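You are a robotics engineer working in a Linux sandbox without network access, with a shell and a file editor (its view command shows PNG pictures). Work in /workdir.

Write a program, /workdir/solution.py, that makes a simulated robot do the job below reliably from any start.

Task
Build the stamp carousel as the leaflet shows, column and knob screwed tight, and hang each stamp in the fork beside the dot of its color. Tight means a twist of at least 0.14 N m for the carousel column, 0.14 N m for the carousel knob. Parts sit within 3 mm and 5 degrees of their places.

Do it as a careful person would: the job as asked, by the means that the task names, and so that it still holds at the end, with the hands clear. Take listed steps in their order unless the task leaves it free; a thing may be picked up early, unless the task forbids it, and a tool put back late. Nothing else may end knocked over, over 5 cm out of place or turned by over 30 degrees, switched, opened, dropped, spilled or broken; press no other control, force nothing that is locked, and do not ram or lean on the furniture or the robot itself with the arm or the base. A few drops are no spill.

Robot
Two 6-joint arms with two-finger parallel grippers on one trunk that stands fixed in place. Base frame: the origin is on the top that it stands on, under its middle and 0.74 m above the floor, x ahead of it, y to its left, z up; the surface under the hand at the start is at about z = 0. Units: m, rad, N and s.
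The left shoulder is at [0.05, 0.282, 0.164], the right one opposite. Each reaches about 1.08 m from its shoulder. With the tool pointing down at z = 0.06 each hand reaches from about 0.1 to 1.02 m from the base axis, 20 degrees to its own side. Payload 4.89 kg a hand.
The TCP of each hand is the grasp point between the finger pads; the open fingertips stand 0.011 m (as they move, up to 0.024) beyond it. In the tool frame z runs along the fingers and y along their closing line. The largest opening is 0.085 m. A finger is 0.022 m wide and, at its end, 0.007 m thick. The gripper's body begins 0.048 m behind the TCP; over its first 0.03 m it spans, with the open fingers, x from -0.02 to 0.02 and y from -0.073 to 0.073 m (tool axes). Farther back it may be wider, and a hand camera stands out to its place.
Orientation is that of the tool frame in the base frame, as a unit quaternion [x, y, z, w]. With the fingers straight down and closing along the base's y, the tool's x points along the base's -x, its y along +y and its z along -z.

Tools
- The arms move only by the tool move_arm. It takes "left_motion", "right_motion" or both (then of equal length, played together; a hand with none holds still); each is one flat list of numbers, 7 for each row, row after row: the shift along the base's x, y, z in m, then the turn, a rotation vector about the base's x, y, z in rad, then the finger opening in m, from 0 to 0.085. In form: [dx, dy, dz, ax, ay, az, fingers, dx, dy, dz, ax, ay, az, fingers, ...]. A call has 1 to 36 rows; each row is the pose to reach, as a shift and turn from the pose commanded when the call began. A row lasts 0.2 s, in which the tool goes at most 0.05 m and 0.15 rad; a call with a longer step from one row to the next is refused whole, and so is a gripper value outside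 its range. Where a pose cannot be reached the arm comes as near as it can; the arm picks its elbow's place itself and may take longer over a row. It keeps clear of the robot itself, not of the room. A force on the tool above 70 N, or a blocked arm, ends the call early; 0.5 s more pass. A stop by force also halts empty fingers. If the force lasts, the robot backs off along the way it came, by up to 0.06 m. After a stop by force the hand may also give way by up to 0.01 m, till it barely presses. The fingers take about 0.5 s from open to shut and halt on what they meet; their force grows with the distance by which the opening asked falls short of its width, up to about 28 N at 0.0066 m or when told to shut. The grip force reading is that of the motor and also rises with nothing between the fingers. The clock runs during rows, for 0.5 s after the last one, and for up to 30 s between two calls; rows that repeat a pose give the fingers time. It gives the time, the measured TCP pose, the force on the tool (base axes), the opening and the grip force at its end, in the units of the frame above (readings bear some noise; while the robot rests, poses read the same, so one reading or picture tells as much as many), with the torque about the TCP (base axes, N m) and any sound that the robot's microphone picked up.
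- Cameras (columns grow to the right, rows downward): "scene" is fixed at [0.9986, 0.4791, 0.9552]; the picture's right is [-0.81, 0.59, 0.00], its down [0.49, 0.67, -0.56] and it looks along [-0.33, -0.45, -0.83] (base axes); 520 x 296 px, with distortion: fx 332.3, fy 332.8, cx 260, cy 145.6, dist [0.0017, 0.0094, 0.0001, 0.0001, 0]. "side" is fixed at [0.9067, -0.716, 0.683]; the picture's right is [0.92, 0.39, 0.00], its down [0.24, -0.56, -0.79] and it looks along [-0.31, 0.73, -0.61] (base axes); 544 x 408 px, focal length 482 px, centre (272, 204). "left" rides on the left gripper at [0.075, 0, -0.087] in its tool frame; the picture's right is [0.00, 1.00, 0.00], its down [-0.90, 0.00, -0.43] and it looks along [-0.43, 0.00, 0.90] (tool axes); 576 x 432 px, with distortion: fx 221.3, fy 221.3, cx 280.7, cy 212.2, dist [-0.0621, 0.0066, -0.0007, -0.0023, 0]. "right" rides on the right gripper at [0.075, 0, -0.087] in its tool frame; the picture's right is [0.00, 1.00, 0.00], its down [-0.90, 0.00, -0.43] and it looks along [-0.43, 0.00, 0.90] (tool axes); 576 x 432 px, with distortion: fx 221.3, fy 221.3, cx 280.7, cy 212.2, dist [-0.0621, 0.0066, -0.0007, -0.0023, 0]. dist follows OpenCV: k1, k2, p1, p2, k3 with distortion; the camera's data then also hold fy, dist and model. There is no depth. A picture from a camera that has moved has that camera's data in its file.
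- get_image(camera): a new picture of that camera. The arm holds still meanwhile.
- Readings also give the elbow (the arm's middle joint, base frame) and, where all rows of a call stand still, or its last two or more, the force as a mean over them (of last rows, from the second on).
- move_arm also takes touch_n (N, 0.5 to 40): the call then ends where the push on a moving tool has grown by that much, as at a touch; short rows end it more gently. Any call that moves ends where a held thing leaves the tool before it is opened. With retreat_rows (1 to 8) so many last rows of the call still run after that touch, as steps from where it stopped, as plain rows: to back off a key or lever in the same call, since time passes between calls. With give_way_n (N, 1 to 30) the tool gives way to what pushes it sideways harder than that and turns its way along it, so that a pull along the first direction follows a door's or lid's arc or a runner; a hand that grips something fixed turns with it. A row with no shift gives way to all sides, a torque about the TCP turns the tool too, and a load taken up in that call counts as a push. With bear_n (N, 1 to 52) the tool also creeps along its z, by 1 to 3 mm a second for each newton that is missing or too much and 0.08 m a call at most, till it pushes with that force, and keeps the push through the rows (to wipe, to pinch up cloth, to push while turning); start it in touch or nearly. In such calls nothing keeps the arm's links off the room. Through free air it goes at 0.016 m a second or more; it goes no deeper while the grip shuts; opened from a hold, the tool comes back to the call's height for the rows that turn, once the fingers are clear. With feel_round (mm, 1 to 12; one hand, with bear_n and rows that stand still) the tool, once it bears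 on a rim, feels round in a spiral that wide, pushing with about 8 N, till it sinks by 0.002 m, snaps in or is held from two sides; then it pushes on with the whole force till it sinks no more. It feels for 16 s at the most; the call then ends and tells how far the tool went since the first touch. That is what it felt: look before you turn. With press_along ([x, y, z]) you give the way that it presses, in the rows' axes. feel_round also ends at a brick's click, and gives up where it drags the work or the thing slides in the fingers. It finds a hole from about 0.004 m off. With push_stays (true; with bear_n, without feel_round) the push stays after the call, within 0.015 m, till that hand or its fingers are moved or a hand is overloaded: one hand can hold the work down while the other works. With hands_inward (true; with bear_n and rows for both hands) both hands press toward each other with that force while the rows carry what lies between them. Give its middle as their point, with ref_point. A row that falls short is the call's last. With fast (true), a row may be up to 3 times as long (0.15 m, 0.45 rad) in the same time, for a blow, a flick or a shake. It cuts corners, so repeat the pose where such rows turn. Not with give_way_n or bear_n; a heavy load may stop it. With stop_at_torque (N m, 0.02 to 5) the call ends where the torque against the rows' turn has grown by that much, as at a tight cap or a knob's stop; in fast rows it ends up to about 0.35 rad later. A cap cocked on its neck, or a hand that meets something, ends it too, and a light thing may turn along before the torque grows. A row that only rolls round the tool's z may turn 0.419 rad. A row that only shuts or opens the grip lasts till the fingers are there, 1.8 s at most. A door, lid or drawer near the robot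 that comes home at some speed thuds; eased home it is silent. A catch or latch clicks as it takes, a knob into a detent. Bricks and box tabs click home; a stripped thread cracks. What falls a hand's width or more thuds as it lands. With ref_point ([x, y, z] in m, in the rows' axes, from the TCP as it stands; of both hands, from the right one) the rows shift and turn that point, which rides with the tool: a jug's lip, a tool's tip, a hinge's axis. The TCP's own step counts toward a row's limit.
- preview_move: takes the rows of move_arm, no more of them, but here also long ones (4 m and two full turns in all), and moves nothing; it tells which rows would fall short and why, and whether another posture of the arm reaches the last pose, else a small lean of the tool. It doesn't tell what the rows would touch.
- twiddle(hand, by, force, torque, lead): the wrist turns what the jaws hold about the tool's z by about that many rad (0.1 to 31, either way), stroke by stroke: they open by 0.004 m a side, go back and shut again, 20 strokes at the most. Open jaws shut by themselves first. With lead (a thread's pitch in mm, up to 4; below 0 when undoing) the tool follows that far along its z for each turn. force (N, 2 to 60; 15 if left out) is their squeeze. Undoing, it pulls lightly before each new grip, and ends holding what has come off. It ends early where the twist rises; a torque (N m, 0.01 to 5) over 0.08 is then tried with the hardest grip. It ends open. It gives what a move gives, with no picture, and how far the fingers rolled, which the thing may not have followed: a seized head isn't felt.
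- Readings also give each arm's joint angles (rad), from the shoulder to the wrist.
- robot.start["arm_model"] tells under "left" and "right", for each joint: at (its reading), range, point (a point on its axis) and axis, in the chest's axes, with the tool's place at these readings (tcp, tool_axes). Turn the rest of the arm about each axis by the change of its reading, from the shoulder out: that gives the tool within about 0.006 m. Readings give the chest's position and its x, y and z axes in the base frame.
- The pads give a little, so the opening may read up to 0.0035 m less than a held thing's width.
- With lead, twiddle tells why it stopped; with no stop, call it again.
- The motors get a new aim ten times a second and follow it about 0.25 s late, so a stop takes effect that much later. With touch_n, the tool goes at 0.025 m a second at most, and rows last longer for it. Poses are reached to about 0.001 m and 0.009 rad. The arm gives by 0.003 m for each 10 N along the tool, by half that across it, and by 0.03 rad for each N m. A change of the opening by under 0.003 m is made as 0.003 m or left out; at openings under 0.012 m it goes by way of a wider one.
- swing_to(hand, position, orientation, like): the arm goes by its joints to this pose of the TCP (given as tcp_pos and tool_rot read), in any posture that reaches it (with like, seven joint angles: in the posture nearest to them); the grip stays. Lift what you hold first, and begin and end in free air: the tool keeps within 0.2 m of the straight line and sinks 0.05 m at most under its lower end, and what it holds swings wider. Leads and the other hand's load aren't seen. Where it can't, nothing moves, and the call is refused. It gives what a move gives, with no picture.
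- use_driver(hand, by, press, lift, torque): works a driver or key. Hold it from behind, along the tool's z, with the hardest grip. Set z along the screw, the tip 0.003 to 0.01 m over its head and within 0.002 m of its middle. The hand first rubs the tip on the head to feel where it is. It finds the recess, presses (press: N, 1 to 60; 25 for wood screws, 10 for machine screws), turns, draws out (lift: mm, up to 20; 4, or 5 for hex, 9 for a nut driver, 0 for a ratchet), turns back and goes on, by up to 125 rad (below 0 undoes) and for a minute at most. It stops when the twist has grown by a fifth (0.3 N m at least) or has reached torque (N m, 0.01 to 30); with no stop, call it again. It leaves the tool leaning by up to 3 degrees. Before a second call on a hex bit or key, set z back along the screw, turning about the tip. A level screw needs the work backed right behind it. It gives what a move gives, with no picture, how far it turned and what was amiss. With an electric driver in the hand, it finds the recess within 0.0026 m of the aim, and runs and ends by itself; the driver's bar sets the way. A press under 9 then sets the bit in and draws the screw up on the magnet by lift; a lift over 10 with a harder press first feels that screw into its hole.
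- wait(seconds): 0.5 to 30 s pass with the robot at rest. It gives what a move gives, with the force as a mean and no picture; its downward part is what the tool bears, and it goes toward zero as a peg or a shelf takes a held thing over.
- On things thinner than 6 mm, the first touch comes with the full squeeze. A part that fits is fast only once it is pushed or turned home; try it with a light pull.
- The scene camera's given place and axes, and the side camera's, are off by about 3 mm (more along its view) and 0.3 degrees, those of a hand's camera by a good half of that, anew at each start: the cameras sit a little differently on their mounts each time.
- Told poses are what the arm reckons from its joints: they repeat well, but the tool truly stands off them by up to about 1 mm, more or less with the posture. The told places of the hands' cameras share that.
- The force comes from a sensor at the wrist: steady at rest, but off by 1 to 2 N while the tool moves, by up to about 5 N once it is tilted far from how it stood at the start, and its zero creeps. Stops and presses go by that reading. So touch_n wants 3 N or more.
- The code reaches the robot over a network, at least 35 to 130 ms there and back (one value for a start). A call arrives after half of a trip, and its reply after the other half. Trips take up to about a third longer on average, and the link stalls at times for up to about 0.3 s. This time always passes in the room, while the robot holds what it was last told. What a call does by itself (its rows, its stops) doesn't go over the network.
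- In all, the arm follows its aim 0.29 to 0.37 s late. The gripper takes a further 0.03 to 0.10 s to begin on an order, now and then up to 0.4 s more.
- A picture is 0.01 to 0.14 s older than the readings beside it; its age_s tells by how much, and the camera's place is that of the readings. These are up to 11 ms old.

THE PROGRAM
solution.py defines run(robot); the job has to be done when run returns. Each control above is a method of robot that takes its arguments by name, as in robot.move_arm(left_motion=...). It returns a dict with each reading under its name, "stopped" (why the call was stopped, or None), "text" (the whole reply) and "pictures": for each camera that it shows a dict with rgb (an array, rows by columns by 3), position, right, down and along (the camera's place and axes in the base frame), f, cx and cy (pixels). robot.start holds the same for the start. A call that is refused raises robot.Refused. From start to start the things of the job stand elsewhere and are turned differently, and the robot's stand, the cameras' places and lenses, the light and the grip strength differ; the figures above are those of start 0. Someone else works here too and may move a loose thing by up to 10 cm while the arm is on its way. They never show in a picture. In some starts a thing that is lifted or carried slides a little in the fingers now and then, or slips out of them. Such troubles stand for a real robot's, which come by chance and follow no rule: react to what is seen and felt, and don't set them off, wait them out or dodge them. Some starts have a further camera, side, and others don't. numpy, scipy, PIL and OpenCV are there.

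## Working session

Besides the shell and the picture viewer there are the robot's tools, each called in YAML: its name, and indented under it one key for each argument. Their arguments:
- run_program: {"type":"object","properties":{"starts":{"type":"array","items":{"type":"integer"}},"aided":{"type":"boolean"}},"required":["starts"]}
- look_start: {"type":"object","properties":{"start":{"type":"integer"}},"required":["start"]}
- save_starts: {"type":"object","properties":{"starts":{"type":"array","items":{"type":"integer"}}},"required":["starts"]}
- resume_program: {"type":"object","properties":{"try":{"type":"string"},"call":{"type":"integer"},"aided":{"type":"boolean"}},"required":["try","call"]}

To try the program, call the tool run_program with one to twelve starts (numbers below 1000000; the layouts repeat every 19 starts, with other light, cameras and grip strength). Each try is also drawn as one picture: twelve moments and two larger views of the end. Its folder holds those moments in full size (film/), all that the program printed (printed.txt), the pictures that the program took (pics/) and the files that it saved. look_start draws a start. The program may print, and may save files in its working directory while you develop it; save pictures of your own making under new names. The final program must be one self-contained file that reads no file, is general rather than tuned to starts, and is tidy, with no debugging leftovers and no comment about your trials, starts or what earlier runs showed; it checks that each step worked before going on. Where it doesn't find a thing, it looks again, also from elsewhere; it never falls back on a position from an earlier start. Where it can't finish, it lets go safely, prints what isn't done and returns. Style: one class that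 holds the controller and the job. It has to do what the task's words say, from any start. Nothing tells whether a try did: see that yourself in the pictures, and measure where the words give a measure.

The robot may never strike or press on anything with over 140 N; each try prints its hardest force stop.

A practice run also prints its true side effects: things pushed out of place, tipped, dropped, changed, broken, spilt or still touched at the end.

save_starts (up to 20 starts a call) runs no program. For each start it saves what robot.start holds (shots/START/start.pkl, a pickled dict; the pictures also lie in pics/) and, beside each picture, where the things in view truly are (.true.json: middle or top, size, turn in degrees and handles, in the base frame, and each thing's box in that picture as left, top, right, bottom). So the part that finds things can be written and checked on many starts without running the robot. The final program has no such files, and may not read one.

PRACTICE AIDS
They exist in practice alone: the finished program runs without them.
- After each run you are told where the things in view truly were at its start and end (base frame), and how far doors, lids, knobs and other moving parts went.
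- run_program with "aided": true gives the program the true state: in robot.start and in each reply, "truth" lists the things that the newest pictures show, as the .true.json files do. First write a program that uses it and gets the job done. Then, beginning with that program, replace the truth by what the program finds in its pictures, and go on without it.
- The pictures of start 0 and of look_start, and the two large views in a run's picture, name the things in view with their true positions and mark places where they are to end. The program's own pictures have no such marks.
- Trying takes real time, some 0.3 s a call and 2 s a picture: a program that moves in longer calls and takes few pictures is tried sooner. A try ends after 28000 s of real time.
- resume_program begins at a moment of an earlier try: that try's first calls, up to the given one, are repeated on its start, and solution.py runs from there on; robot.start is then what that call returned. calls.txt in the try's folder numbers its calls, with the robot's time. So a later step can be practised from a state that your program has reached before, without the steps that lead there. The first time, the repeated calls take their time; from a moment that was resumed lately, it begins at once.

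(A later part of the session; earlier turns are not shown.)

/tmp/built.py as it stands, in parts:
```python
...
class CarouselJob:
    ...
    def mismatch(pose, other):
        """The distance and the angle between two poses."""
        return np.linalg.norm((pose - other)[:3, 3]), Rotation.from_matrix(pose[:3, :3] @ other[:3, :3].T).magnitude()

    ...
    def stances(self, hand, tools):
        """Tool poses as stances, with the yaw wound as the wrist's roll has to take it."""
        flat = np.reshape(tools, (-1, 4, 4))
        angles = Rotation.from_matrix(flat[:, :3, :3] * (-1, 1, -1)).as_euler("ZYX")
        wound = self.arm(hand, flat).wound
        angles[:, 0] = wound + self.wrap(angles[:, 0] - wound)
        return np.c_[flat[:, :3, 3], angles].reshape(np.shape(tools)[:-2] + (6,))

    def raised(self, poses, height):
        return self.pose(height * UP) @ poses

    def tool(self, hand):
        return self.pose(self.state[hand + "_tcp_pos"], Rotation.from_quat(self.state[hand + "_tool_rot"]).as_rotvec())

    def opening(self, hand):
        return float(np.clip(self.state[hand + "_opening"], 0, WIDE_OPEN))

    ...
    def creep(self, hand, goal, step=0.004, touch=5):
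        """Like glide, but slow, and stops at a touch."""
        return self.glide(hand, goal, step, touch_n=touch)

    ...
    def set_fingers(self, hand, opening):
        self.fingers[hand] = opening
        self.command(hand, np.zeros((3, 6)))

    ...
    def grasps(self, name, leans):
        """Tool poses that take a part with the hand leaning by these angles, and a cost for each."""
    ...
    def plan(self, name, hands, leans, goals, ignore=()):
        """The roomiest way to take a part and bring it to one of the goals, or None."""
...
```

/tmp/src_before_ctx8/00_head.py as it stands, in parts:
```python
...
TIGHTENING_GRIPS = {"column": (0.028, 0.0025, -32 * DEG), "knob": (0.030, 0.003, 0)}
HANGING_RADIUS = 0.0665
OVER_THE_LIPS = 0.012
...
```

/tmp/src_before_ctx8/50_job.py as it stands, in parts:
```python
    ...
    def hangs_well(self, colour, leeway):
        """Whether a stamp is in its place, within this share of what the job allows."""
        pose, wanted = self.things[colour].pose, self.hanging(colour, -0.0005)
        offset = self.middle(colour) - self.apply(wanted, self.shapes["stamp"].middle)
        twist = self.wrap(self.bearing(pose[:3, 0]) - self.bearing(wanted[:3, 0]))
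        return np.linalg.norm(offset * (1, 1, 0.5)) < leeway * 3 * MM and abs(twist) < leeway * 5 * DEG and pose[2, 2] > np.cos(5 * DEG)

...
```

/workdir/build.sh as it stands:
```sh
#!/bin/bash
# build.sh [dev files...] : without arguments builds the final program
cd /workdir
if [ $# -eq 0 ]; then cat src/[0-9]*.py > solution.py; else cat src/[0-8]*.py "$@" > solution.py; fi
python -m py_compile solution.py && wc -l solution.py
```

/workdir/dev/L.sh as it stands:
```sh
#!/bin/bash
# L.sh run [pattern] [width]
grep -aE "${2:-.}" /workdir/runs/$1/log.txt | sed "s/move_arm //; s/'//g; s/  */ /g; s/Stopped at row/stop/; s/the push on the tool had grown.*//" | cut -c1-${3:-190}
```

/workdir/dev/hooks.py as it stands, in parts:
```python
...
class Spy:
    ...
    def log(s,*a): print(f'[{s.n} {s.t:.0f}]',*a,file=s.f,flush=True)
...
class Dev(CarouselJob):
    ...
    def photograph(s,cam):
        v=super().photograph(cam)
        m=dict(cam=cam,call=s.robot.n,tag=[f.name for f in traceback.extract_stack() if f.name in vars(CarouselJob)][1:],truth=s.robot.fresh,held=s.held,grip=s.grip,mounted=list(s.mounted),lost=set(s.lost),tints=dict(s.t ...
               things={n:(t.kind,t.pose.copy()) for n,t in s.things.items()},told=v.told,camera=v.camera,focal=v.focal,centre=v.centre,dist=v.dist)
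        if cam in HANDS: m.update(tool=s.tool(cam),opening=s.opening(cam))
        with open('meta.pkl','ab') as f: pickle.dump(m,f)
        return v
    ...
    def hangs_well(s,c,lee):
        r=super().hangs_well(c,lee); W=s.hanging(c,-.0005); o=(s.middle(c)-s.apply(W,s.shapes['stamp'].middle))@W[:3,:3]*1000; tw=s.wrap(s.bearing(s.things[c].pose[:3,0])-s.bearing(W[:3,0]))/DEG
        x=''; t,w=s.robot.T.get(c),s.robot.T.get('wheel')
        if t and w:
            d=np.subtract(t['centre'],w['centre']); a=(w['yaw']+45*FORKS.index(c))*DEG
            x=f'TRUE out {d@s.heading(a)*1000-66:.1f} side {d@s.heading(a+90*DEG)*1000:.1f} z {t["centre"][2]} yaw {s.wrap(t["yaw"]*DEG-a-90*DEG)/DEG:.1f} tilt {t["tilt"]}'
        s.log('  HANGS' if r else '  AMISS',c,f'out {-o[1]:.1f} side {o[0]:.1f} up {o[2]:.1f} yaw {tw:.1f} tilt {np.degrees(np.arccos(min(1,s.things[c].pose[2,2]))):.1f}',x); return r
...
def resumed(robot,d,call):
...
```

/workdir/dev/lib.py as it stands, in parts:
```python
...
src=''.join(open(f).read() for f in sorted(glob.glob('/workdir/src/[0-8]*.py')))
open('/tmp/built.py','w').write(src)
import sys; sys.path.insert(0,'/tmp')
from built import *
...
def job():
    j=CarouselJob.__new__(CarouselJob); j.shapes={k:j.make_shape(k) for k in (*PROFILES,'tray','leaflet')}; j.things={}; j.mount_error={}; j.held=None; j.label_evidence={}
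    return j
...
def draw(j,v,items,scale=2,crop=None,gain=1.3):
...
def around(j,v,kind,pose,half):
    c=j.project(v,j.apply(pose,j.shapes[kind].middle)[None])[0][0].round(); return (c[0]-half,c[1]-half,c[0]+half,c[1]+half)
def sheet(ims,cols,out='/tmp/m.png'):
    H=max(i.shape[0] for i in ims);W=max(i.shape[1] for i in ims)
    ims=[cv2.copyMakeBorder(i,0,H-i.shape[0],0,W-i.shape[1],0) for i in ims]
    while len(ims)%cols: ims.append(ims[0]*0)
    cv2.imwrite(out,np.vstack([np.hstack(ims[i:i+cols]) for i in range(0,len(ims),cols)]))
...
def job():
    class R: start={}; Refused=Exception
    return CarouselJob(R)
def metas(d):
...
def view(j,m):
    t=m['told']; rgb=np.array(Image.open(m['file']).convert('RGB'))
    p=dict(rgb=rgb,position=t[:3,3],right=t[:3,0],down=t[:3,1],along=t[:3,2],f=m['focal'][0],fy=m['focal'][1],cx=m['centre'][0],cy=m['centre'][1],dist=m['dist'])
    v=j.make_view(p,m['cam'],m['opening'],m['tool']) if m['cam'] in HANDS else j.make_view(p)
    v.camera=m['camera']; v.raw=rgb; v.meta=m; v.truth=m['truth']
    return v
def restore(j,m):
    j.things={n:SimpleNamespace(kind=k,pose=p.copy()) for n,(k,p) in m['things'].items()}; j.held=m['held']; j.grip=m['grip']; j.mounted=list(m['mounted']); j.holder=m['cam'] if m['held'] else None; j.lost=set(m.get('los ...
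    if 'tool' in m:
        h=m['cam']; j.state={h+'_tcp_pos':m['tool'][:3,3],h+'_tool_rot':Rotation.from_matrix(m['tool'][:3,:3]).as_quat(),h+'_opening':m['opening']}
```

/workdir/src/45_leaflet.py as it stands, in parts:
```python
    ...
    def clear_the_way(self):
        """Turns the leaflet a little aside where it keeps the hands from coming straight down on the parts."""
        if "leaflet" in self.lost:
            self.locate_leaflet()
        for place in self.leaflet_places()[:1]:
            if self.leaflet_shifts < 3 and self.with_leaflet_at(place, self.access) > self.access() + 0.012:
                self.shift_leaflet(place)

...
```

```bash
cd /workdir && cat > dev/fin.sh <<'EOF'
#!/bin/bash
# fin.sh runprefix : last TRUE offsets of each stamp (out/side/yaw)
for d in /workdir/runs/$1*; do echo -n "$(basename $d): "; grep -a "HANGS\|AMISS" $d/log.txt | awk '{k=$4; for(i=1;i<=NF;i++) if($i=="TRUE") v[k]=$(i+2)"/"$(i+4)"/"int($(i+8))} END{for(k in v) printf "%s ", v[k]}'; echo " sb=$(grep -ac SETBACK $d/log.txt) $(tail -1 $d/log.txt)"; done
EOF
chmod +x dev/fin.sh; dev/fin.sh 024; dev/fin.sh 021; dev/L.sh 024_start111 '.' 210 | sed -n '/STEP mount column/,/STEP mount wheel/p' | head -50
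```

```text
024_start104: 0.2/-0.0/0 0.7/-0.9/0 0.7/-0.9/0 2.0/-0.3/0 2.0/-0.3/0 0.2/-0.0/0 0.2/-0.0/-1 1.5/-0.5/-1  sb=0 [543 1451] END cpu 56
024_start105: -0.6/-0.4/-1 -1.2/1.2/1 0.8/0.6/-1 1.7/0.3/1 0.8/0.6/0 1.1/0.6/0 1.6/-0.3/0 1.1/0.6/0  sb=0 [534 1448] END cpu 69
024_start106: -0.9/-0.6/-2 1.1/0.5/1 1.1/0.5/0 0.1/-0.5/0 1.2/1.5/0 1.3/0.0/1 -0.1/0.1/0 2.0/0.7/1  sb=0 [469 1322] END cpu 53
024_start107: 1.2/0.6/1 0.9/1.7/0 0.7/0.7/0 -0.4/-0.1/0 0.7/0.7/0 1.2/0.6/1 0.4/-0.0/1 1.0/-0.8/1  sb=0 [547 1485] END cpu 86
024_start108: -0.1/-0.8/-1 -0.1/-0.3/-1 -0.1/-0.3/0 0.9/0.0/0 -0.5/0.6/0 0.8/-1.2/-1 1.2/-0.3/0 -1.0/-0.4/-1  sb=0 [516 1372] END cpu 59
024_start109: 0.7/0.3/0  sb=7 [707 2065] END cpu 92
024_start110:  sb=7 [285 802] END cpu 54
024_start111: -0.5/-0.5/0 0.1/-0.6/1 1.3/0.2/0 0.3/0.4/-1 0.3/0.4/0 -0.5/-0.5/-1 2.2/-1.0/1 1.7/-0.2/0  sb=1 [728 1913] END cpu 85
024_start112: 1.9/0.2/0 2.0/-0.2/2 1.0/-0.2/1 1.0/-0.2/0 0.0/-0.2/1 0.5/0.3/0 0.5/0.3/1 -0.2/-0.4/0  sb=0 [475 1296] END cpu 52
024_start113: -0.2/-0.3/-1 -0.5/0.5/0 1.8/0.8/0 0.1/-0.7/0 0.5/0.2/0 -0.2/-0.3/0 0.7/0.1/0 0.7/0.1/1  sb=0 [493 1370] END cpu 57
021_start77: 0.5/0.3/0 0.0/-0.2/0 1.0/-0.2/0 1.0/0.8/-1 1.0/0.8/0 1.2/0.9/-1 0.5/0.3/0 0.5/0.3/0  sb=1 [497 1323] END cpu 47
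021_start78: -1.0/-0.1/0 1.2/0.9/1 0.5/0.3/0 1.9/0.2/0 1.9/0.2/0 0.0/-0.2/1 2.0/-0.2/-1 0.0/0.8/0  sb=0 [436 1190] END cpu 41
021_start79: 0.0/-0.3/0 1.9/0.5/0 0.5/-0.9/0 0.5/-0.9/0 0.5/-0.9/0 1.1/0.7/0 0.0/-0.3/0 1.0/-1.3/0  sb=0 [564 1490] END cpu 54
021_start81: 1.2/-0.5/0 0.0/-0.2/0 1.0/-0.2/0 1.0/-0.2/0 1.0/-0.2/0 0.5/0.3/0 0.5/0.3/0 1.2/-0.5/0  sb=0 [451 1225] END cpu 46
021_start82: 0.0/-0.2/0 0.5/0.3/0 1.2/-0.5/-1 1.2/-0.5/0 0.5/0.3/0 0.0/-0.2/-1 -0.0/-1.2/0 0.0/-0.2/1  sb=0 [489 1309] END cpu 48
021_start83: 1.2/0.7/-1 1.0/0.0/0 1.0/1.0/1 1.0/1.0/0 0.0/0.0/0 1.2/0.7/0 -0.2/0.7/0 0.5/0.0/0  sb=0 [529 1450] END cpu 51
021_start84: 1.3/0.0/0 1.1/-0.5/0 1.1/0.5/3 2.1/0.4/0 1.1/0.5/1 -0.1/0.1/1 0.6/0.8/1 -0.1/1.5/1  sb=0 [459 1250] END cpu 42
021_start89:  sb=7 [244 690] END cpu 42
021_start90: 0.2/0.8/0  sb=7 [697 2148] END cpu 83
021_start92: 0.5/0.7/0 1.1/-0.5/-1 1.1/-0.5/0 1.1/-0.5/-1 0.1/-0.5/-1 1.3/-0.0/0 0.6/-0.8/-1 0.6/-0.8/0  sb=0 [631 1619] END cpu 61
[60 117] STEP mount column
[66 149] track column True 2 0.46 [0.28 0.26] mv2.0 column d=(-1.0,3.7,2.9) tilt94.0/92
[66 149] take left column [-141. 20.] room 0.0076
[73 172] took True [0.51] 0.0161
[73 172] put_down
[74 173] SLID column [-11. -0.3 17.2] -> [-112.3 19.3 146.4] tilt 88 open 0.0
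[74 173] l {} z=0.1948 F [ 0.8 0.8 -0.6] Mz 0.0 w 0.0 | row 5: the held thing left the tool left 
[74 173] SETBACK RuntimeError(the column slipped out of the fingers)
[74 173] recover
[80 185] track foot True 2 0.82 mv0.1 foot d=(0.1,1.2,z-0.0) tilt0.0/0
[80 185] STEP mount column
[85 195] track column True 2 0.08 [0.57 0.31] mv59.2 column d=(0.9,1.7,2.5) tilt88.2/88
[90 205] track foot True 2 0.69 mv3.3 foot d=(1.0,-2.0,z-0.0) tilt0.0/0
[90 205] track column True 2 0.52 [0.52 0.37] mv0.6 column d=(0.5,1.4,2.2) tilt91.2/88
[90 205] take left column [8. 0.] room 0.0106
[97 223] took True [0.49] 0.0161
[97 223] put_down
[101 232] grip [0.51 0.64] [-0.2 -0.5 0. ] [0. 0. 0.] column d=(0.3,0.8,2.1) tilt90.8/89
[103 238] l {touch_n: 4} z=0.0331 F [0.2 0.8 0.5] Mz 0.0 w 0.0161 | row 17: the force on the tool changed by as much as was asked left 
[112 261] track column True 2 0.58 mv5.9 column d=(0.9,0.1,1.4) tilt95.1/95
[112 261] take right column [-127. 45.] room 0.0211
[119 283] took True [0.6] 0.0156
[119 283] put_down
[123 291] grip [0.62 0.69] [-1.7 1.8 2. ] [ 0. -0. -0.] column d=(-0.6,-1.9,z-0.7) tilt0.3/0
[125 298] r {touch_n: 4} z=0.0513 F [-2.2 0.7 4.9] Mz 0.18 w 0.0156 | row 16: the force on the tool changed by as much as was asked right 
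[133 314] track column True 2 0.60 mv1.9 column d=(1.5,-0.8,z-0.0) tilt0.0/0
[133 314] take right column [-58. 0.] room 0.04
[139 332] took True [0.65] 0.0161
[143 340] grip [0.71 0.71] [0.2 1.3 0. ] [ 0.2 0. -0. ] column d=(1.5,-1.0,z-0.1) tilt0.1/0
[143 340] track foot True 1 0.93 mv0.2 foot d=(1.3,-0.4,z0.0) tilt0.0/0
[145 347] r {touch_n: 4} z=0.0852 F [-0.3 0.6 1. ] Mz 0.0 w 0.0161 | row 26: the force on the tool changed by as much as was asked right 
[146 352] r {bear_n: 3} z=0.0853 F [-4.8 -1.6 1.5] Mz 0.03 w 0.0161 | right 
[147 354] r {touch_n: 3} z=0.0853 F [-1.8 -2.5 1.6] Mz 0.02 w 0.0161 | row 6: the force on the tool changed by as much as was asked right 
[147 354] thread True z=0.0248 -> 0.0249 column d=(1.1,-0.1,z-0.2) tilt0.3/0
[149 359] screw_in column
[151 361] track foot True 1 0.93 mv0.1 foot d=(1.4,-0.4,z-0.0) tilt0.0/0
[153 426] twiddle r {hand: right, by: 18, force: 20, torque: 0.1, lead: 1.25} z=0.0808 F [-0.3 0.6 0.4] Mz 0.01 w 0.0253 | fingers rolled: 16.581 strokes: 6
[154 468] twiddle r {hand: right, by: 18, force: 20, torque: 0.1, lead: 1.25} z=0.0791 F [-0.2 0.1 -0.2] Mz 0.0 w 0.0253 | the twist at the wrist rose to the torque asked for fingers rolled: 7.138 strokes: 5 st
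[155 471] tighten column
[158 475] track foot True 1 0.85 mv0.6 foot d=(1.6,0.2,z-0.0) tilt0.0/0
[161 490] r {stop_at_torque: 0.23} z=0.0486 F [ 1.9 -0.3 -2.4] Mz -0.06 w 0.0265 | right 
[162 491] stalls False 0.23 turned 35.9 open Mz -0.06 [(foot, -44.0), (column, -160.0), (knob, 101.0)]
[165 496] track foot True 1 0.83 mv2.5 foot d=(1.3,-0.6,z-0.0) tilt0.0/0
[168 506] r {stop_at_torque: 0.23} z=0.0493 F [-1.1 1.3 -2.2] Mz -0.16 w 0.026 | row 3: the torque grew by the amount asked right 
[169 507] stalls True 0.23 turned 4.3 open Mz -0.08 [(foot, -44.0), (column, -161.0), (knob, 101.0)]
[171 510] r {stop_at_torque: 0.21000000000000002} z=0.0494 F [-1.7 0.7 -2.2] Mz -0.21 w 0.026 | row 3: the torque grew by the amount asked right 
[172 511] stalls True 0.21000000000000002 turned 0.5 open Mz -0.07 [(foot, -44.0), (column, -162.0), (knob, 101.0)]
[173 514] STEP mount wheel
```

```bash
cd /workdir && sed -i 's/^HANGING_RADIUS = 0.0665/HANGING_RADIUS = 0.0662/' src/00_head.py && sed -i 's/self.hanging(colour, -0.0005)/self.hanging(colour)/' src/50_job.py && sed -i 's/s.hanging(c,-.0005)/s.hanging(c)/' dev/hooks.py
./build.sh dev/hooks.py && dev/mockall.sh "0 3 7" "14 15 13"
```

```text
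1698 solution.py
Traceback (most recent call last):
  File "/workdir/dev/mock.py", line 28, in <module>
    class Mock(CarouselJob):
               ^^^^^^^^^^^
NameError: name 'CarouselJob' is not defined
14 SHIFT(25,-20) col:l col:r45 col:r whe:r kno:l red:l yel:l whi:l pur:l blu:r gre:r ora:l bla:l | worst (0.005, 'left', 'hang', 'yellow') t=1323 cpu=28
15 SHIFT(0,-20) col:l col:l45 col:l whe:r kno:l red:l yel:l whi:l pur:l blu:r gre:r ora:l bla:l | worst (0.005, 'left', 'hang', 'yellow') t=1318 cpu=29
13 col:l45 col:r whe:l kno:l30 kno:r red:l yel:l15 yel:l whi:l pur:l-30 pur:l blu:l gre:l ora:l bla:l | worst (0.005, 'left', 'hang', 'yellow') t=1375 cpu=32
```

run_program:
  starts: [128,129,130,117,121,124,126,127]
  aided: true

```text
start 128: the program ran to its end; ended at 1353 s after 495 calls; force stops 0; side effects: none; picture: runs/029_start128/film.png
truly, at the start (base frame, m): carousel foot middle [0.486, 0.041, 0.016], turned -31.0 degrees; carousel wheel middle [0.515, -0.235, 0.012], turned 107.0 degrees; paid stamp middle [0.57, 0.36, 0.038], turned -68.0 degrees; copy stamp middle [0.646, -0.312, 0.038], turned 75.0 degrees; draft stamp middle [0.63, 0.393, 0.038], turned -88.0 degrees; posted stamp middle [0.654, -0.167, 0.038], turned 102.0 degrees; entered stamp middle [0.565, 0.225, 0.038], turned 84.0 degrees; overdue stamp middle [0.645, 0.225, 0.038], turned 100.0 degrees; filed stamp middle [0.591, 0.473, 0.034], turned 43.0 degrees; void stamp middle [0.645, 0.3, 0.038], turned 92.0 degrees; carousel column middle [0.508, 0.321, 0.014], turned -48.0 degrees; carousel knob middle [0.428, 0.456, 0.01], turned -130.0 degrees; wheel tray middle [0.55, -0.236, 0.006], turned 87.0 degrees; stamp tray middle [0.55, 0.3, 0.007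], turned 90.0 degrees; carousel leaflet middle [0.233, 0.128, 0.133], turned 102.0 degrees
truly, at the end (base frame, m): carousel foot middle [0.481, 0.039, 0.016], turned -31.0 degrees; carousel wheel middle [0.481, 0.039, 0.098], turned 111.0 degrees; paid stamp middle [0.545, 0.063, 0.087], turned 111.0 degrees; copy stamp middle [0.509, 0.1, 0.087], turned 155.0 degrees; draft stamp middle [0.457, 0.101, 0.087], turned -160.0 degrees; posted stamp middle [0.42, 0.066, 0.087], turned -114.0 degrees; entered stamp middle [0.419, 0.014, 0.087], turned -69.0 degrees; overdue stamp middle [0.454, -0.022, 0.087], turned -24.0 degrees; filed stamp middle [0.505, -0.024, 0.087], turned 22.0 degrees; void stamp middle [0.542, 0.012, 0.087], turned 66.0 degrees; carousel column middle [0.481, 0.039, 0.068], turned 24.0 degrees; carousel knob middle [0.481, 0.039, 0.117], turned -124.0 degrees; stamp tray middle [0.55, 0.3, 0.007], turned 90.0 degrees
The carousel is built and all stamps hang in their forks.

start 129: the program ran to its end; ended at 1369 s after 494 calls; force stops 0; side effects: none; picture: runs/029_start129/film.png
truly, at the start (base frame, m): carousel foot middle [0.479, 0.031, 0.016], turned -161.0 degrees; carousel wheel middle [0.495, -0.221, 0.012], turned 97.0 degrees; paid stamp middle [0.545, 0.308, 0.038], turned 147.0 degrees; copy stamp middle [0.61, -0.32, 0.038], turned 65.0 degrees; draft stamp middle [0.618, 0.393, 0.038], turned 174.0 degrees; posted stamp middle [0.644, -0.179, 0.038], turned 92.0 degrees; entered stamp middle [0.565, 0.225, 0.038], turned 84.0 degrees; overdue stamp middle [0.645, 0.225, 0.038], turned 100.0 degrees; filed stamp middle [0.65, 0.458, 0.034], turned 156.0 degrees; void stamp middle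 [0.645, 0.3, 0.038], turned 92.0 degrees; carousel column middle [0.432, 0.335, 0.016], turned -165.0 degrees; carousel knob middle [0.45, 0.471, 0.01], turned 122.0 degrees; stamp tray middle [0.55, 0.3, 0.007], turned 90.0 degrees; wheel tray middle [0.529, -0.229, 0.006], turned 77.0 degrees; carousel leaflet middle [0.216, 0.037, 0.133], turned 97.0 degrees
truly, at the end (base frame, m): carousel foot middle [0.473, 0.028, 0.016], turned -163.0 degrees; carousel wheel middle [0.473, 0.028, 0.098], turned 103.0 degrees; paid stamp middle [0.538, 0.043, 0.087], turned 103.0 degrees; copy stamp middle [0.508, 0.084, 0.087], turned 148.0 degrees; draft stamp middle [0.457, 0.093, 0.087], turned -166.0 degrees; posted stamp middle [0.415, 0.063, 0.087], turned -122.0 degrees; entered stamp middle [0.408, 0.012, 0.087], turned -77.0 degrees; overdue stamp middle [0.437, -0.03, 0.087], turned -32.0 degrees; filed stamp middle [0.488, -0.038, 0.087], turned 13.0 degrees; void stamp middle [0.528, -0.007, 0.087], turned 58.0 degrees; carousel column middle [0.473, 0.028, 0.068], turned 6.0 degrees; carousel knob middle [0.473, 0.028, 0.117], turned 122.0 degrees
The carousel is built and all stamps hang in their forks.

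start 130: the program ran to its end; ended at 1452 s after 514 calls; force stops 0; side effects: none; picture: runs/029_start130/film.png
truly, at the start (base frame, m): carousel foot middle [0.508, 0.049, 0.016], turned -43.0 degrees; carousel wheel middle [0.522, -0.237, 0.012], turned 100.0 degrees; paid stamp middle [0.535, 0.336, 0.038], turned 168.0 degrees; copy stamp middle [0.642, -0.33, 0.038], turned 68.0 degrees; draft stamp middle [0.614, 0.4, 0.038], turned 17.0 degrees; posted stamp middle [0.668, -0.187, 0.038], turned 95.0 degrees; entered stamp middle [0.579, 0.254, 0.038], turned 95.0 degrees; overdue stamp middle [0.658, 0.27, 0.038], turned 111.0 degrees; filed stamp middle [0.531, 0.413, 0.038], turned -92.0 degrees; void stamp middle [0.643, 0.343, 0.038], turned 103.0 degrees; carousel column middle [0.444, 0.324, 0.017], turned -143.0 degrees; carousel knob middle [0.462, 0.384, 0.014], turned 101.0 degrees; stamp tray middle [0.55, 0.325, 0.007], turned 101.0 degrees; wheel tray middle [0.556, -0.243, 0.006], turned 80.0 degrees
truly, at the end (base frame, m): carousel foot middle [0.508, 0.051, 0.016], turned -46.0 degrees; carousel wheel middle [0.508, 0.051, 0.098], turned 99.0 degrees; paid stamp middle [0.574, 0.061, 0.087], turned 99.0 degrees; copy stamp middle [0.548, 0.105, 0.087], turned 144.0 degrees; draft stamp middle [0.498, 0.117, 0.087], turned -171.0 degrees; posted stamp middle [0.454, 0.091, 0.087], turned -125.0 degrees; entered stamp middle [0.443, 0.041, 0.087], turned -82.0 degrees; overdue stamp middle [0.469, -0.003, 0.087], turned -37.0 degrees; filed stamp middle [0.519, -0.015, 0.087], turned 9.0 degrees; void stamp middle [0.563, 0.012, 0.087], turned 54.0 degrees; carousel column middle [0.508, 0.051, 0.068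], turned 116.0 degrees; carousel knob middle [0.508, 0.051, 0.117], turned 110.0 degrees; stamp tray middle [0.55, 0.325, 0.007], turned 101.0 degrees
Setback: the column slipped out of the fingers.
The carousel is built and all stamps hang in their forks.

start 117: the program ran to its end; ended at 1391 s after 490 calls; force stops 0; side effects: none; picture: runs/029_start117/film.png
truly, at the start (base frame, m): carousel foot middle [0.519, 0.061, 0.016], turned -179.0 degrees; carousel wheel middle [0.514, -0.21, 0.012], turned 114.0 degrees; paid stamp middle [0.565, 0.3, 0.038], turned 97.0 degrees; copy stamp middle [0.654, -0.27, 0.038], turned 82.0 degrees; draft stamp middle [0.643, 0.348, 0.038], turned -18.0 degrees; posted stamp middle [0.644, -0.126, 0.038], turned 109.0 degrees; entered stamp middle [0.565, 0.225, 0.038], turned 84.0 degrees; overdue stamp middle [0.645, 0.225, 0.038], turned 100.0 degrees; filed stamp middle [0.477, 0.468, 0.034], turned 115.0 degrees; void stamp middle [0.621, 0.292, 0.038], turned -17.0 degrees; carousel column middle [0.452, 0.318, 0.017], turned -171.0 degrees; carousel knob middle [0.498, 0.376, 0.014], turned -135.0 degrees; wheel tray middle [0.549, -0.207, 0.006], turned 94.0 degrees; stamp tray middle [0.55, 0.3, 0.007], turned 90.0 degrees
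truly, at the end (base frame, m): carousel foot middle [0.519, 0.059, 0.016], turned 179.0 degrees; carousel wheel middle [0.519, 0.059, 0.098], turned 179.0 degrees; paid stamp middle [0.52, 0.126, 0.087], turned 179.0 degrees; copy stamp middle [0.473, 0.107, 0.087], turned -135.0 degrees; draft stamp middle [0.453, 0.059, 0.087], turned -90.0 degrees; posted stamp middle [0.472, 0.014, 0.087], turned -46.0 degrees; entered stamp middle [0.519, -0.007, 0.087], turned -1.0 degrees; overdue stamp middle [0.566, 0.012, 0.087], turned 44.0 degrees; filed stamp middle [0.587, 0.058, 0.087], turned 89.0 degrees; void stamp middle [0.567, 0.106, 0.087], turned 135.0 degrees; carousel column middle [0.519, 0.059, 0.068], turned 47.0 degrees; carousel knob middle [0.519, 0.059, 0.117], turned -135.0 degrees
The carousel is built and all stamps hang in their forks.

start 121: the program ran to its end; ended at 1353 s after 509 calls; force stops 0; side effects: none; picture: runs/029_start121/film.png
truly, at the start (base frame, m): carousel foot middle [0.544, 0.02, 0.016], turned -91.0 degrees; carousel wheel middle [0.473, -0.188, 0.012], turned 109.0 degrees; paid stamp middle [0.571, 0.29, 0.038], turned 98.0 degrees; copy stamp middle [0.607, -0.26, 0.038], turned 77.0 degrees; draft stamp middle [0.466, 0.466, 0.034], turned 158.0 degrees; posted stamp middle [0.61, -0.115, 0.038], turned 104.0 degrees; entered stamp middle [0.572, 0.215, 0.038], turned 85.0 degrees; overdue stamp middle [0.652, 0.217, 0.038], turned 101.0 degrees; filed stamp middle [0.569, 0.365, 0.038], turned 82.0 degrees; void stamp middle [0.617, 0.295, 0.038], turned 102.0 degrees; carousel column middle [0.506, 0.273, 0.014], turned -69.0 degrees; carousel knob middle [0.519, 0.377, 0.014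], turned -17.0 degrees; stamp tray middle [0.556, 0.29, 0.007], turned 91.0 degrees; wheel tray middle [0.508, -0.188, 0.006], turned 89.0 degrees; carousel leaflet middle [0.214, 0.047, 0.133], turned 94.0 degrees
truly, at the end (base frame, m): carousel foot middle [0.543, 0.023, 0.016], turned -100.0 degrees; carousel wheel middle [0.543, 0.023, 0.098], turned 112.0 degrees; paid stamp middle [0.605, 0.047, 0.087], turned 112.0 degrees; copy stamp middle [0.569, 0.083, 0.087], turned 156.0 degrees; draft stamp middle [0.518, 0.084, 0.087], turned -158.0 degrees; posted stamp middle [0.482, 0.049, 0.087], turned -113.0 degrees; entered stamp middle [0.481, -0.003, 0.087], turned -68.0 degrees; overdue stamp middle [0.518, -0.039, 0.087], turned -23.0 degrees; filed stamp middle [0.568, -0.04, 0.087], turned 22.0 degrees; void stamp middle [0.605, -0.004, 0.087], turned 67.0 degrees; carousel column middle [0.543, 0.023, 0.068], turned 12.0 degrees; carousel knob middle [0.543, 0.023, 0.117], turned -14.0 degrees
The carousel is built and all stamps hang in their forks.

start 124: the program ran to its end; ended at 534 s after 220 calls; force stops 0; side effects: none; picture: runs/029_start124/film.png
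truly, at the start (base frame, m): carousel foot middle [0.486, 0.052, 0.016], turned -92.0 degrees; carousel wheel middle [0.494, -0.249, 0.012], turned 109.0 degrees; paid stamp middle [0.575, 0.287, 0.038], turned 103.0 degrees; copy stamp middle [0.628, -0.321, 0.038], turned 77.0 degrees; draft stamp middle [0.604, 0.382, 0.038], turned 122.0 degrees; posted stamp middle [0.629, -0.176, 0.038], turned 104.0 degrees; entered stamp middle [0.584, 0.213, 0.038], turned 90.0 degrees; overdue stamp middle [0.663, 0.222, 0.038], turned 106.0 degrees; filed stamp middle [0.584, 0.461, 0.034], turned 71.0 degrees; void stamp middle [0.647, 0.285, 0.038], turned 89.0 degrees; carousel column middle [0.431, 0.306, 0.019], turned 57.0 degrees; carousel knob middle [0.486, 0.334, 0.014], turned 61.0 degrees; stamp tray middle [0.56, 0.286, 0.007], turned 96.0 degrees; wheel tray middle [0.529, -0.25, 0.006], turned 89.0 degrees; carousel leaflet middle [0.205, -0.028, 0.133], turned 80.0 degrees
truly, at the end (base frame, m): carousel foot middle [0.486, 0.052, 0.016], turned -92.0 degrees; carousel wheel middle [0.494, -0.249, 0.012], turned 109.0 degrees; paid stamp middle [0.575, 0.287, 0.038], turned 103.0 degrees; copy stamp middle [0.628, -0.321, 0.038], turned 77.0 degrees; draft stamp middle [0.604, 0.382, 0.038], turned 122.0 degrees; posted stamp middle [0.629, -0.176, 0.038], turned 104.0 degrees; entered stamp middle [0.584, 0.213, 0.038], turned 90.0 degrees; overdue stamp middle [0.663, 0.222, 0.038], turned 106.0 degrees; filed stamp middle [0.584, 0.461, 0.034], turned 71.0 degrees; void stamp middle [0.647, 0.285, 0.038], turned 89.0 degrees; carousel column middle [0.431, 0.305, 0.018], turned 135.0 degrees; carousel knob middle [0.487, 0.333, 0.014], turned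 62.0 degrees
Setback: the fingers missed the column.
Setback: the fingers missed the column.
Setback: the fingers missed the column.
Setback: the fingers missed the column.
Setback: the fingers missed the column.
Setback: the fingers missed the column.
Setback: the fingers missed the column.
Not done: mounting the column, mounting the wheel, mounting the knob, hanging the red stamp, hanging the yellow stamp, hanging the white stamp, hanging the purple stamp, hanging the blue stamp, hanging the green stamp, hanging the orange stamp, hanging the black stamp, the last check.

start 126: the program ran to its end; ended at 1383 s after 493 calls; force stops 0; side effects: none; picture: runs/029_start126/film.png
truly, at the start (base frame, m): carousel foot middle [0.49, 0.0, 0.016], turned -3.0 degrees; carousel wheel middle [0.474, -0.234, 0.012], turned 105.0 degrees; paid stamp middle [0.489, 0.236, 0.038], turned -62.0 degrees; copy stamp middle [0.603, -0.316, 0.038], turned 73.0 degrees; draft stamp middle [0.574, 0.411, 0.034], turned -133.0 degrees; posted stamp middle [0.615, -0.171, 0.038], turned 100.0 degrees; entered stamp middle [0.521, 0.164, 0.038], turned 86.0 degrees; overdue stamp middle [0.601, 0.167, 0.038], turned 102.0 degrees; filed stamp middle [0.504, 0.301, 0.038], turned -6.0 degrees; void stamp middle [0.584, 0.27, 0.038], turned -151.0 degrees; carousel column middle [0.428, 0.263, 0.014], turned 54.0 degrees; carousel knob middle [0.472, 0.409, 0.01], turned -1.0 degrees; stamp tray middle [0.504, 0.238, 0.007], turned 92.0 degrees; wheel tray middle [0.509, -0.237, 0.006], turned 85.0 degrees
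truly, at the end (base frame, m): carousel foot middle [0.486, -0.002, 0.016], turned -3.0 degrees; carousel wheel middle [0.486, -0.002, 0.098], turned 93.0 degrees; paid stamp middle [0.553, 0.002, 0.087], turned 93.0 degrees; copy stamp middle [0.53, 0.047, 0.087], turned 139.0 degrees; draft stamp middle [0.483, 0.063, 0.087], turned -177.0 degrees; posted stamp middle [0.436, 0.042, 0.087], turned -131.0 degrees; entered stamp middle [0.42, -0.006, 0.087], turned -87.0 degrees; overdue stamp middle [0.442, -0.051, 0.087], turned -42.0 degrees; filed stamp middle [0.49, -0.069, 0.087], turned 4.0 degrees; void stamp middle [0.536, -0.046, 0.087], turned 49.0 degrees; carousel column middle [0.486, -0.002, 0.068], turned -72.0 degrees; carousel knob middle [0.486, -0.002, 0.117], turned -12.0 degrees
The carousel is built and all stamps hang in their forks.

start 127: the program ran to its end; ended at 1436 s after 533 calls; force stops 0; side effects: none; picture: runs/029_start127/film.png
truly, at the start (base frame, m): carousel foot middle [0.374, -0.038, 0.016], turned 25.0 degrees; carousel wheel middle [0.567, -0.196, 0.012], turned 163.0 degrees; paid stamp middle [0.244, 0.204, 0.038], turned 121.0 degrees; copy stamp middle [0.704, -0.13, 0.038], turned 131.0 degrees; draft stamp middle [0.262, 0.297, 0.038], turned 139.0 degrees; posted stamp middle [0.587, -0.043, 0.038], turned 158.0 degrees; entered stamp middle [0.311, 0.134, 0.038], turned 129.0 degrees; overdue stamp middle [0.368, 0.191, 0.038], turned 145.0 degrees; filed stamp middle [0.13, 0.295, 0.034], turned 137.0 degrees; void stamp middle [0.315, 0.244, 0.038], turned 137.0 degrees; carousel column middle [0.176, 0.138, 0.014], turned -94.0 degrees; carousel knob middle [0.064, 0.218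, 0.01], turned -93.0 degrees; wheel tray middle [0.588, -0.168, 0.006], turned 143.0 degrees; carousel leaflet middle [0.176, -0.235, 0.133], turned 145.0 degrees
truly, at the end (base frame, m): carousel foot middle [0.372, -0.043, 0.016], turned 23.0 degrees; carousel wheel middle [0.372, -0.044, 0.098], turned 158.0 degrees; paid stamp middle [0.397, 0.017, 0.087], turned 159.0 degrees; copy stamp middle [0.347, 0.017, 0.087], turned -156.0 degrees; draft stamp middle [0.31, -0.018, 0.087], turned -112.0 degrees; posted stamp middle [0.311, -0.069, 0.087], turned -67.0 degrees; entered stamp middle [0.347, -0.106, 0.087], turned -23.0 degrees; overdue stamp middle [0.398, -0.105, 0.087], turned 23.0 degrees; filed stamp middle [0.433, -0.068, 0.087], turned 68.0 degrees; void stamp middle [0.433, -0.018, 0.087], turned 113.0 degrees; carousel column middle [0.372, -0.043, 0.068], turned 87.0 degrees; carousel knob middle [0.372, -0.043, 0.117], turned -88.0 degrees; carousel leaflet middle [0.176, -0.235, 0.133], turned 145.0 degrees
The carousel is built and all stamps hang in their forks.
```

```bash
cd /workdir && sed -i "s#open('/tmp/built.py','w').write(src)#os.makedirs(f'/tmp/b{os.getpid()}',exist_ok=True); open(f'/tmp/b{os.getpid()}/built.py','w').write(src)#; s#sys.path.insert(0,'/tmp')#sys.path.insert(0,f'/tmp/b{os.getpid()}')#" dev/lib.py; dev/L.sh 029_start124 '.' 170 | sed -n '/STEP mount column/,$p' | grep -v "track foot\|recover" | head -22; echo; dev/L.sh 029_start130 '.' 170 | sed -n '/STEP mount column/,/SETBACK/p' | head -12; cd dev; cat > t47.py <<'EOF'
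from lib import *
ims=[]
for run,k in (('029_start124',0),('029_start124',1),('029_start130',0)):
    j=job(); M=metas(run); i=[i for i,m in enumerate(M) if 'take' in m['tag']][k]
    for m in (M[i-2],M[i-1],M[i]):
        restore(j,m); j.things['column'].pose=M[i]['things']['column'][1]; v=view(j,m); P=j.things['column'].pose
        ims.append(cv2.resize(draw(j,v,[('column','column',P)],3,around(j,v,'column',P,75)),(400,400)))
    print(run,m['call'],j.stances(m['cam'],m['tool']).round(3),P[:3,3].round(4),P[:3,2].round(3))
sheet(ims,3)
EOF
python t47.py
```

```text
[60 125] STEP mount column
[60 125] shift_leaflet
[66 152] track leaflet True 3 0.47 [0.55 0.5 ] mv1.5 leaflet d=(20.4,-5.7,z0.0) tilt0.0/0
[72 175] MOVED leaflet [0.205, -0.028, 0.133] -> [0.21, -0.002, 0.133] yaw 80.0 81.0 tilt 0
[82 200] track leaflet True 3 0.49 [0.51 0.48] mv0.6 leaflet d=(20.1,-6.2,z0.0) tilt0.0/0
[88 221] track column True 2 0.49 mv2.6 column d=(3.1,-0.4,-3.4) tilt87.5/89
[88 221] take left column [-128. 0.] room 0.0069
[96 243] SETBACK RuntimeError(the fingers missed the column)
[103 259] STEP mount column
[109 273] track column True 2 0.53 mv2.4 column d=(2.3,0.5,-0.0) tilt90.1/88
[109 273] take left column [-129. 0.] room 0.0066
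[116 289] SETBACK RuntimeError(the fingers missed the column)
[123 305] STEP mount column
[129 319] track column True 2 0.53 mv1.0 column d=(2.1,0.5,0.2) tilt90.9/88
[129 319] take left column [-129. 0.] room 0.0067
[136 335] SETBACK RuntimeError(the fingers missed the column)
[143 350] STEP mount column
[149 364] track column True 2 0.52 mv0.2 column d=(1.9,0.8,0.2) tilt90.9/88
[149 364] take left column [51. 0.] room 0.0065
[156 380] SETBACK RuntimeError(the fingers missed the column)
[163 396] STEP mount column
[169 410] track column True 2 0.56 mv1.0 column d=(1.3,0.0,0.6) tilt90.6/88

[60 123] STEP mount column
[60 123] shift_leaflet
[67 155] track leaflet True 3 0.67 [0.67 0.47] mv2.8 leaflet d=(19.7,-1.2,z0.0) tilt0.0/0
[82 190] track leaflet True 3 0.69 [0.69 0.51] mv3.1 leaflet d=(18.5,-8.5,z0.0) tilt0.0/0
[87 204] track column True 2 0.53 mv1.2 column d=(-0.6,0.8,2.2) tilt94.4/92
[87 204] take left column [36. 20.] room 0.0111
[93 221] took True [0.59] 0.016
[93 221] put_down
[97 229] grip [0.55 0.69] [-1.4 1.1 -0.6] [-0. -0.1 -0. ] column d=(-0.3,1.4,2.0) tilt94.7/92
[99 237] l {touch_n: 4} z=0.0264 F [-1. -0.1 1.1] Mz 0.04 w 0.016 | row 20: the force on the tool changed by as much as was asked left 
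[107 256] track column True 2 0.45 [0.62 0.4 ] mv6.3 column d=(-0.9,-0.7,0.7) tilt98.1/95
[107 256] take left column [-101. 52.] room 0.0135
029_start124 93 [ 4.480e-01  3.230e-01  7.300e-02 -2.242e+00  2.000e-03  1.000e-03] [0.4641 0.3433 0.0136] [-0.622 -0.782  0.043]
029_start124 113 [ 0.446  0.324  0.077 -2.248  0.     0.   ] [0.4627 0.344  0.018 ] [-0.629 -0.777 -0.001]
029_start130 90 [ 0.444  0.325  0.082  0.627  0.35  -0.003] [0.4824 0.3529 0.0229] [-0.809 -0.582 -0.077]
```

View /tmp/m.png

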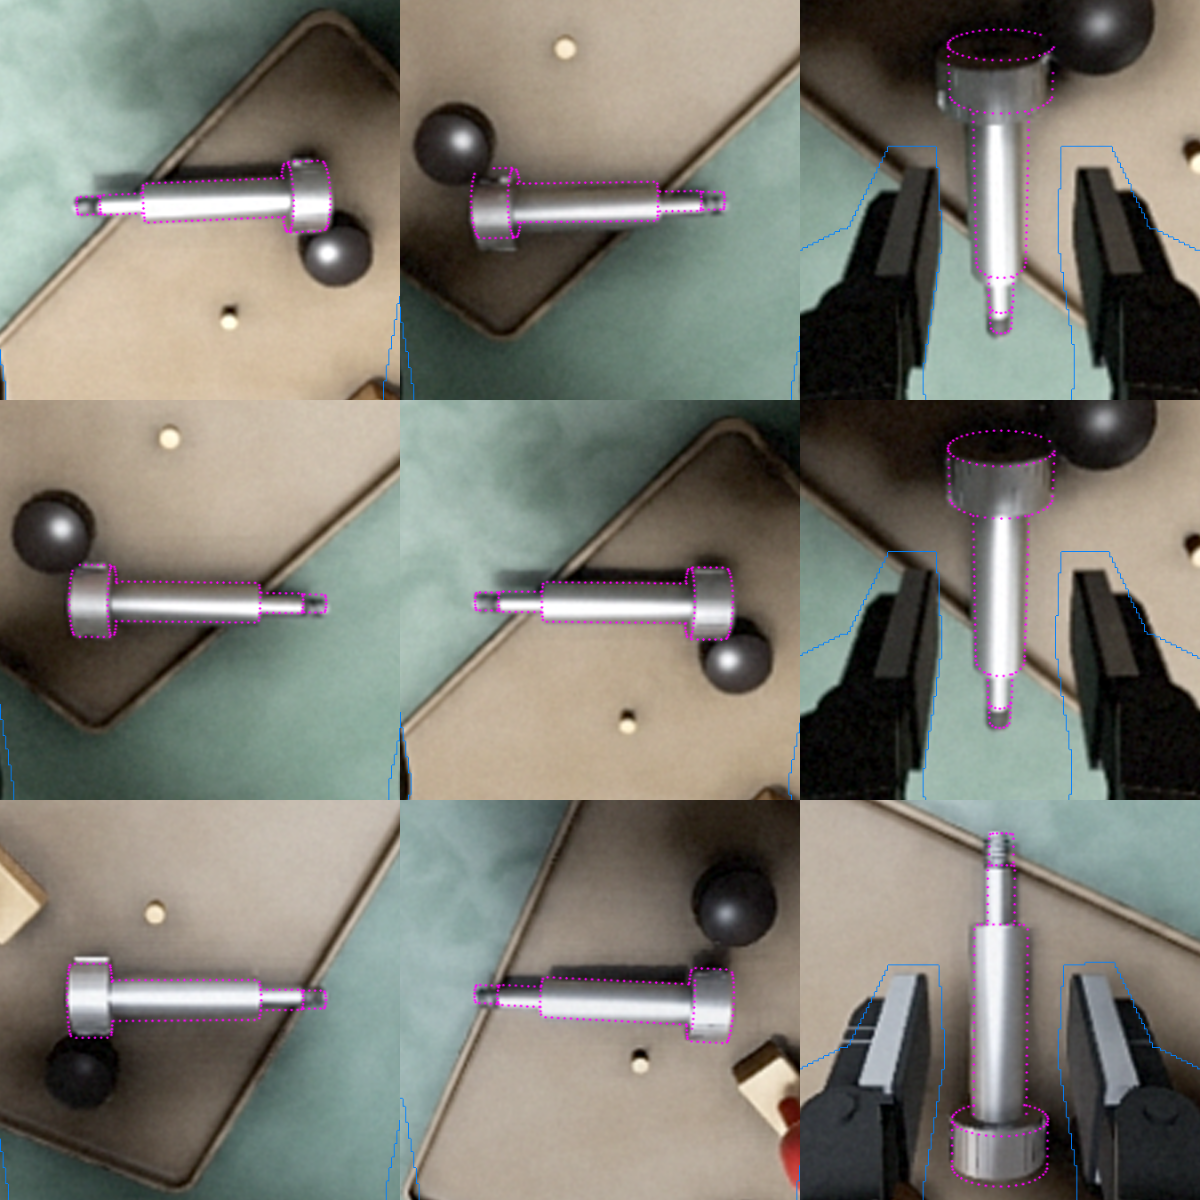

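```bash
cd /workdir && dev/L.sh 029_start130 '.' 170 | sed -n '/STEP mount column/,/SETBACK/p' | tail -6; cat > dev/exp24.py <<'EOF'

def run(robot):
    j=resumed(robot,'029_start124',113); h='left'; name='column'
    T=j.tool(h); G,_=j.grasps(name,(0,)); g=G[np.argmin([np.dot(j.mismatch(x,j.raised(T,-.045)),(1,.1)) for x in G])]
    print(j.stances(h,[T,g]).round(4))
    r=j.creep(h,g); print(r,j.tool(h)[:3,3],j.state[h+'_ft_force']); j.photograph(h)
    for w in (.024,.02,0):
        j.set_fingers(h,w); print(w,j.opening(h),j.tool(h)[:3,3],j.state[h+'_ft_force'],j.state[h+'_grasp_force'],j.robot.T['column']['centre']); j.photograph(h)
EOF
./build.sh dev/hooks.py dev/exp24.py
```

```text
[513 1446] HANGS green out 1.1 side 0.0 up -0.0 yaw 0.6 tilt 0.2 TRUE out 1.2 side -0.6 z 0.087 yaw 1.0 tilt 0
[513 1446] track orange True 8 0.85 mv0.8 orange d=(-0.5,-0.2,z0.5) yaw0.6 tilt0.2/0
[513 1446] HANGS orange out 0.5 side -0.1 up 0.4 yaw -0.1 tilt 0.2 TRUE out 0.6 side 0.2 z 0.087 yaw -1.0 tilt 0
[513 1446] track black True 8 0.84 mv0.4 black d=(-0.8,-0.6,z-0.1) yaw-0.2 tilt0.2/0
[513 1446] HANGS black out 0.6 side 0.6 up -0.2 yaw 0.0 tilt 0.2 TRUE out 1.4 side 0.8 z 0.087 yaw 0.0 tilt 0
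[514 1452] END cpu 65
1706 solution.py
```

resume_program:
  try: "029_start124"
  call: 113
  aided: true

```text
start 124: the program ran to its end; ended at 291 s after 8 calls; force stops 0; side effects: carousel column is still touched; picture: runs/030_start124/film.png
truly, at the start (base frame, m): carousel foot middle [0.486, 0.052, 0.016], turned -92.0 degrees; carousel wheel middle [0.494, -0.249, 0.012], turned 109.0 degrees; paid stamp middle [0.575, 0.287, 0.038], turned 103.0 degrees; copy stamp middle [0.628, -0.321, 0.038], turned 77.0 degrees; draft stamp middle [0.604, 0.382, 0.038], turned 122.0 degrees; posted stamp middle [0.629, -0.176, 0.038], turned 104.0 degrees; entered stamp middle [0.584, 0.213, 0.038], turned 90.0 degrees; overdue stamp middle [0.663, 0.222, 0.038], turned 106.0 degrees; filed stamp middle [0.584, 0.461, 0.034], turned 71.0 degrees; void stamp middle [0.647, 0.285, 0.038], turned 89.0 degrees; carousel column middle [0.431, 0.306, 0.019], turned 57.0 degrees; carousel knob middle [0.486, 0.334, 0.014], turned 61.0 degrees; stamp tray middle [0.56, 0.286, 0.007], turned 96.0 degrees; wheel tray middle [0.529, -0.25, 0.006], turned 89.0 degrees; carousel leaflet middle [0.205, -0.028, 0.133], turned 80.0 degrees
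truly, at the end (base frame, m): carousel foot middle [0.486, 0.052, 0.016], turned -92.0 degrees; carousel wheel middle [0.494, -0.249, 0.012], turned 109.0 degrees; paid stamp middle [0.575, 0.287, 0.038], turned 103.0 degrees; copy stamp middle [0.628, -0.321, 0.038], turned 77.0 degrees; draft stamp middle [0.604, 0.382, 0.038], turned 122.0 degrees; posted stamp middle [0.629, -0.176, 0.038], turned 104.0 degrees; entered stamp middle [0.584, 0.213, 0.038], turned 90.0 degrees; overdue stamp middle [0.663, 0.222, 0.038], turned 106.0 degrees; filed stamp middle [0.584, 0.461, 0.034], turned 71.0 degrees; void stamp middle [0.647, 0.285, 0.038], turned 89.0 degrees; carousel column middle [0.431, 0.306, 0.018], turned 135.0 degrees; carousel knob middle [0.487, 0.333, 0.014], turned 61.0 degrees; stamp tray middle [0.56, 0.286, 0.007], turned 96.0 degrees; carousel leaflet middle [0.21, -0.002, 0.133], turned 81.0 degrees
[[ 0.4463  0.3238  0.077  -2.2483  0.      0.    ]
 [ 0.4463  0.3238  0.0344 -2.251   0.      0.    ]]
True [0.4468 0.3238 0.0343] [-0.5, -0.4, -0.1]
0.024 0.0258 [0.4469 0.3239 0.0343] [-0.2, -0.8, -0.2] 18.1 [0.431, 0.306, 0.018]
0.02 0.0258 [0.4469 0.3239 0.0343] [-0.4, -0.4, -0.3] 23.0 [0.431, 0.306, 0.018]
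0 0.0258 [0.4469 0.3238 0.0343] [-0.8, -0.5, 0.1] 22.6 [0.431, 0.306, 0.018]
```

```bash
cd /workdir && dev/L.sh 029_start130 '.' 170 | grep -B5 -A6 "SETBACK" | head -14; ls runs/030_start124/pics | tail -12 | tr '\n' ' '; python - <<'EOF'
import cv2,glob,numpy as np
F=sorted(glob.glob('/workdir/runs/030_start124/pics/*left.png'))[-4:]
ims=[cv2.resize(cv2.imread(f)[170:370,180:380],None,fx=2.5,fy=2.5,interpolation=cv2.INTER_CUBIC) for f in (F[0],F[-1])]
cv2.imwrite('/tmp/m.png',(255*(np.hstack(ims)/255)**.65).astype(np.uint8))
EOF
```

```text
[97 229] grip [0.55 0.69] [-1.4 1.1 -0.6] [-0. -0.1 -0. ] column d=(-0.3,1.4,2.0) tilt94.7/92
[99 237] l {touch_n: 4} z=0.0264 F [-1. -0.1 1.1] Mz 0.04 w 0.016 | row 20: the force on the tool changed by as much as was asked left 
[107 256] track column True 2 0.45 [0.62 0.4 ] mv6.3 column d=(-0.9,-0.7,0.7) tilt98.1/95
[107 256] take left column [-101. 52.] room 0.0135
[115 280] l {touch_n: 10} z=0.0569 F [-0.2 -0.7 -0.1] Mz -0.11 w 0.0 | row 9: the held thing left the tool left 
[115 280] SETBACK RuntimeError(the column slipped out of the fingers)
[115 280] recover
[122 295] track foot True 2 0.87 mv0.5 foot d=(-0.4,-0.6,z0.0) tilt0.0/0
[122 295] STEP mount column
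[129 315] track column True 2 0.64 [0.63 0.4 ] mv1.2 column d=(0.3,-0.6,0.0) tilt97.7/95
[129 315] take left column [-100. 45.] room 0.0185
[135 333] took True [0.83] 0.016
140_left.json 140_left.png 142_left.json 142_left.png 144_left.json 144_left.png 146_left.json 146_left.png 148_left.json 148_left.png 
```

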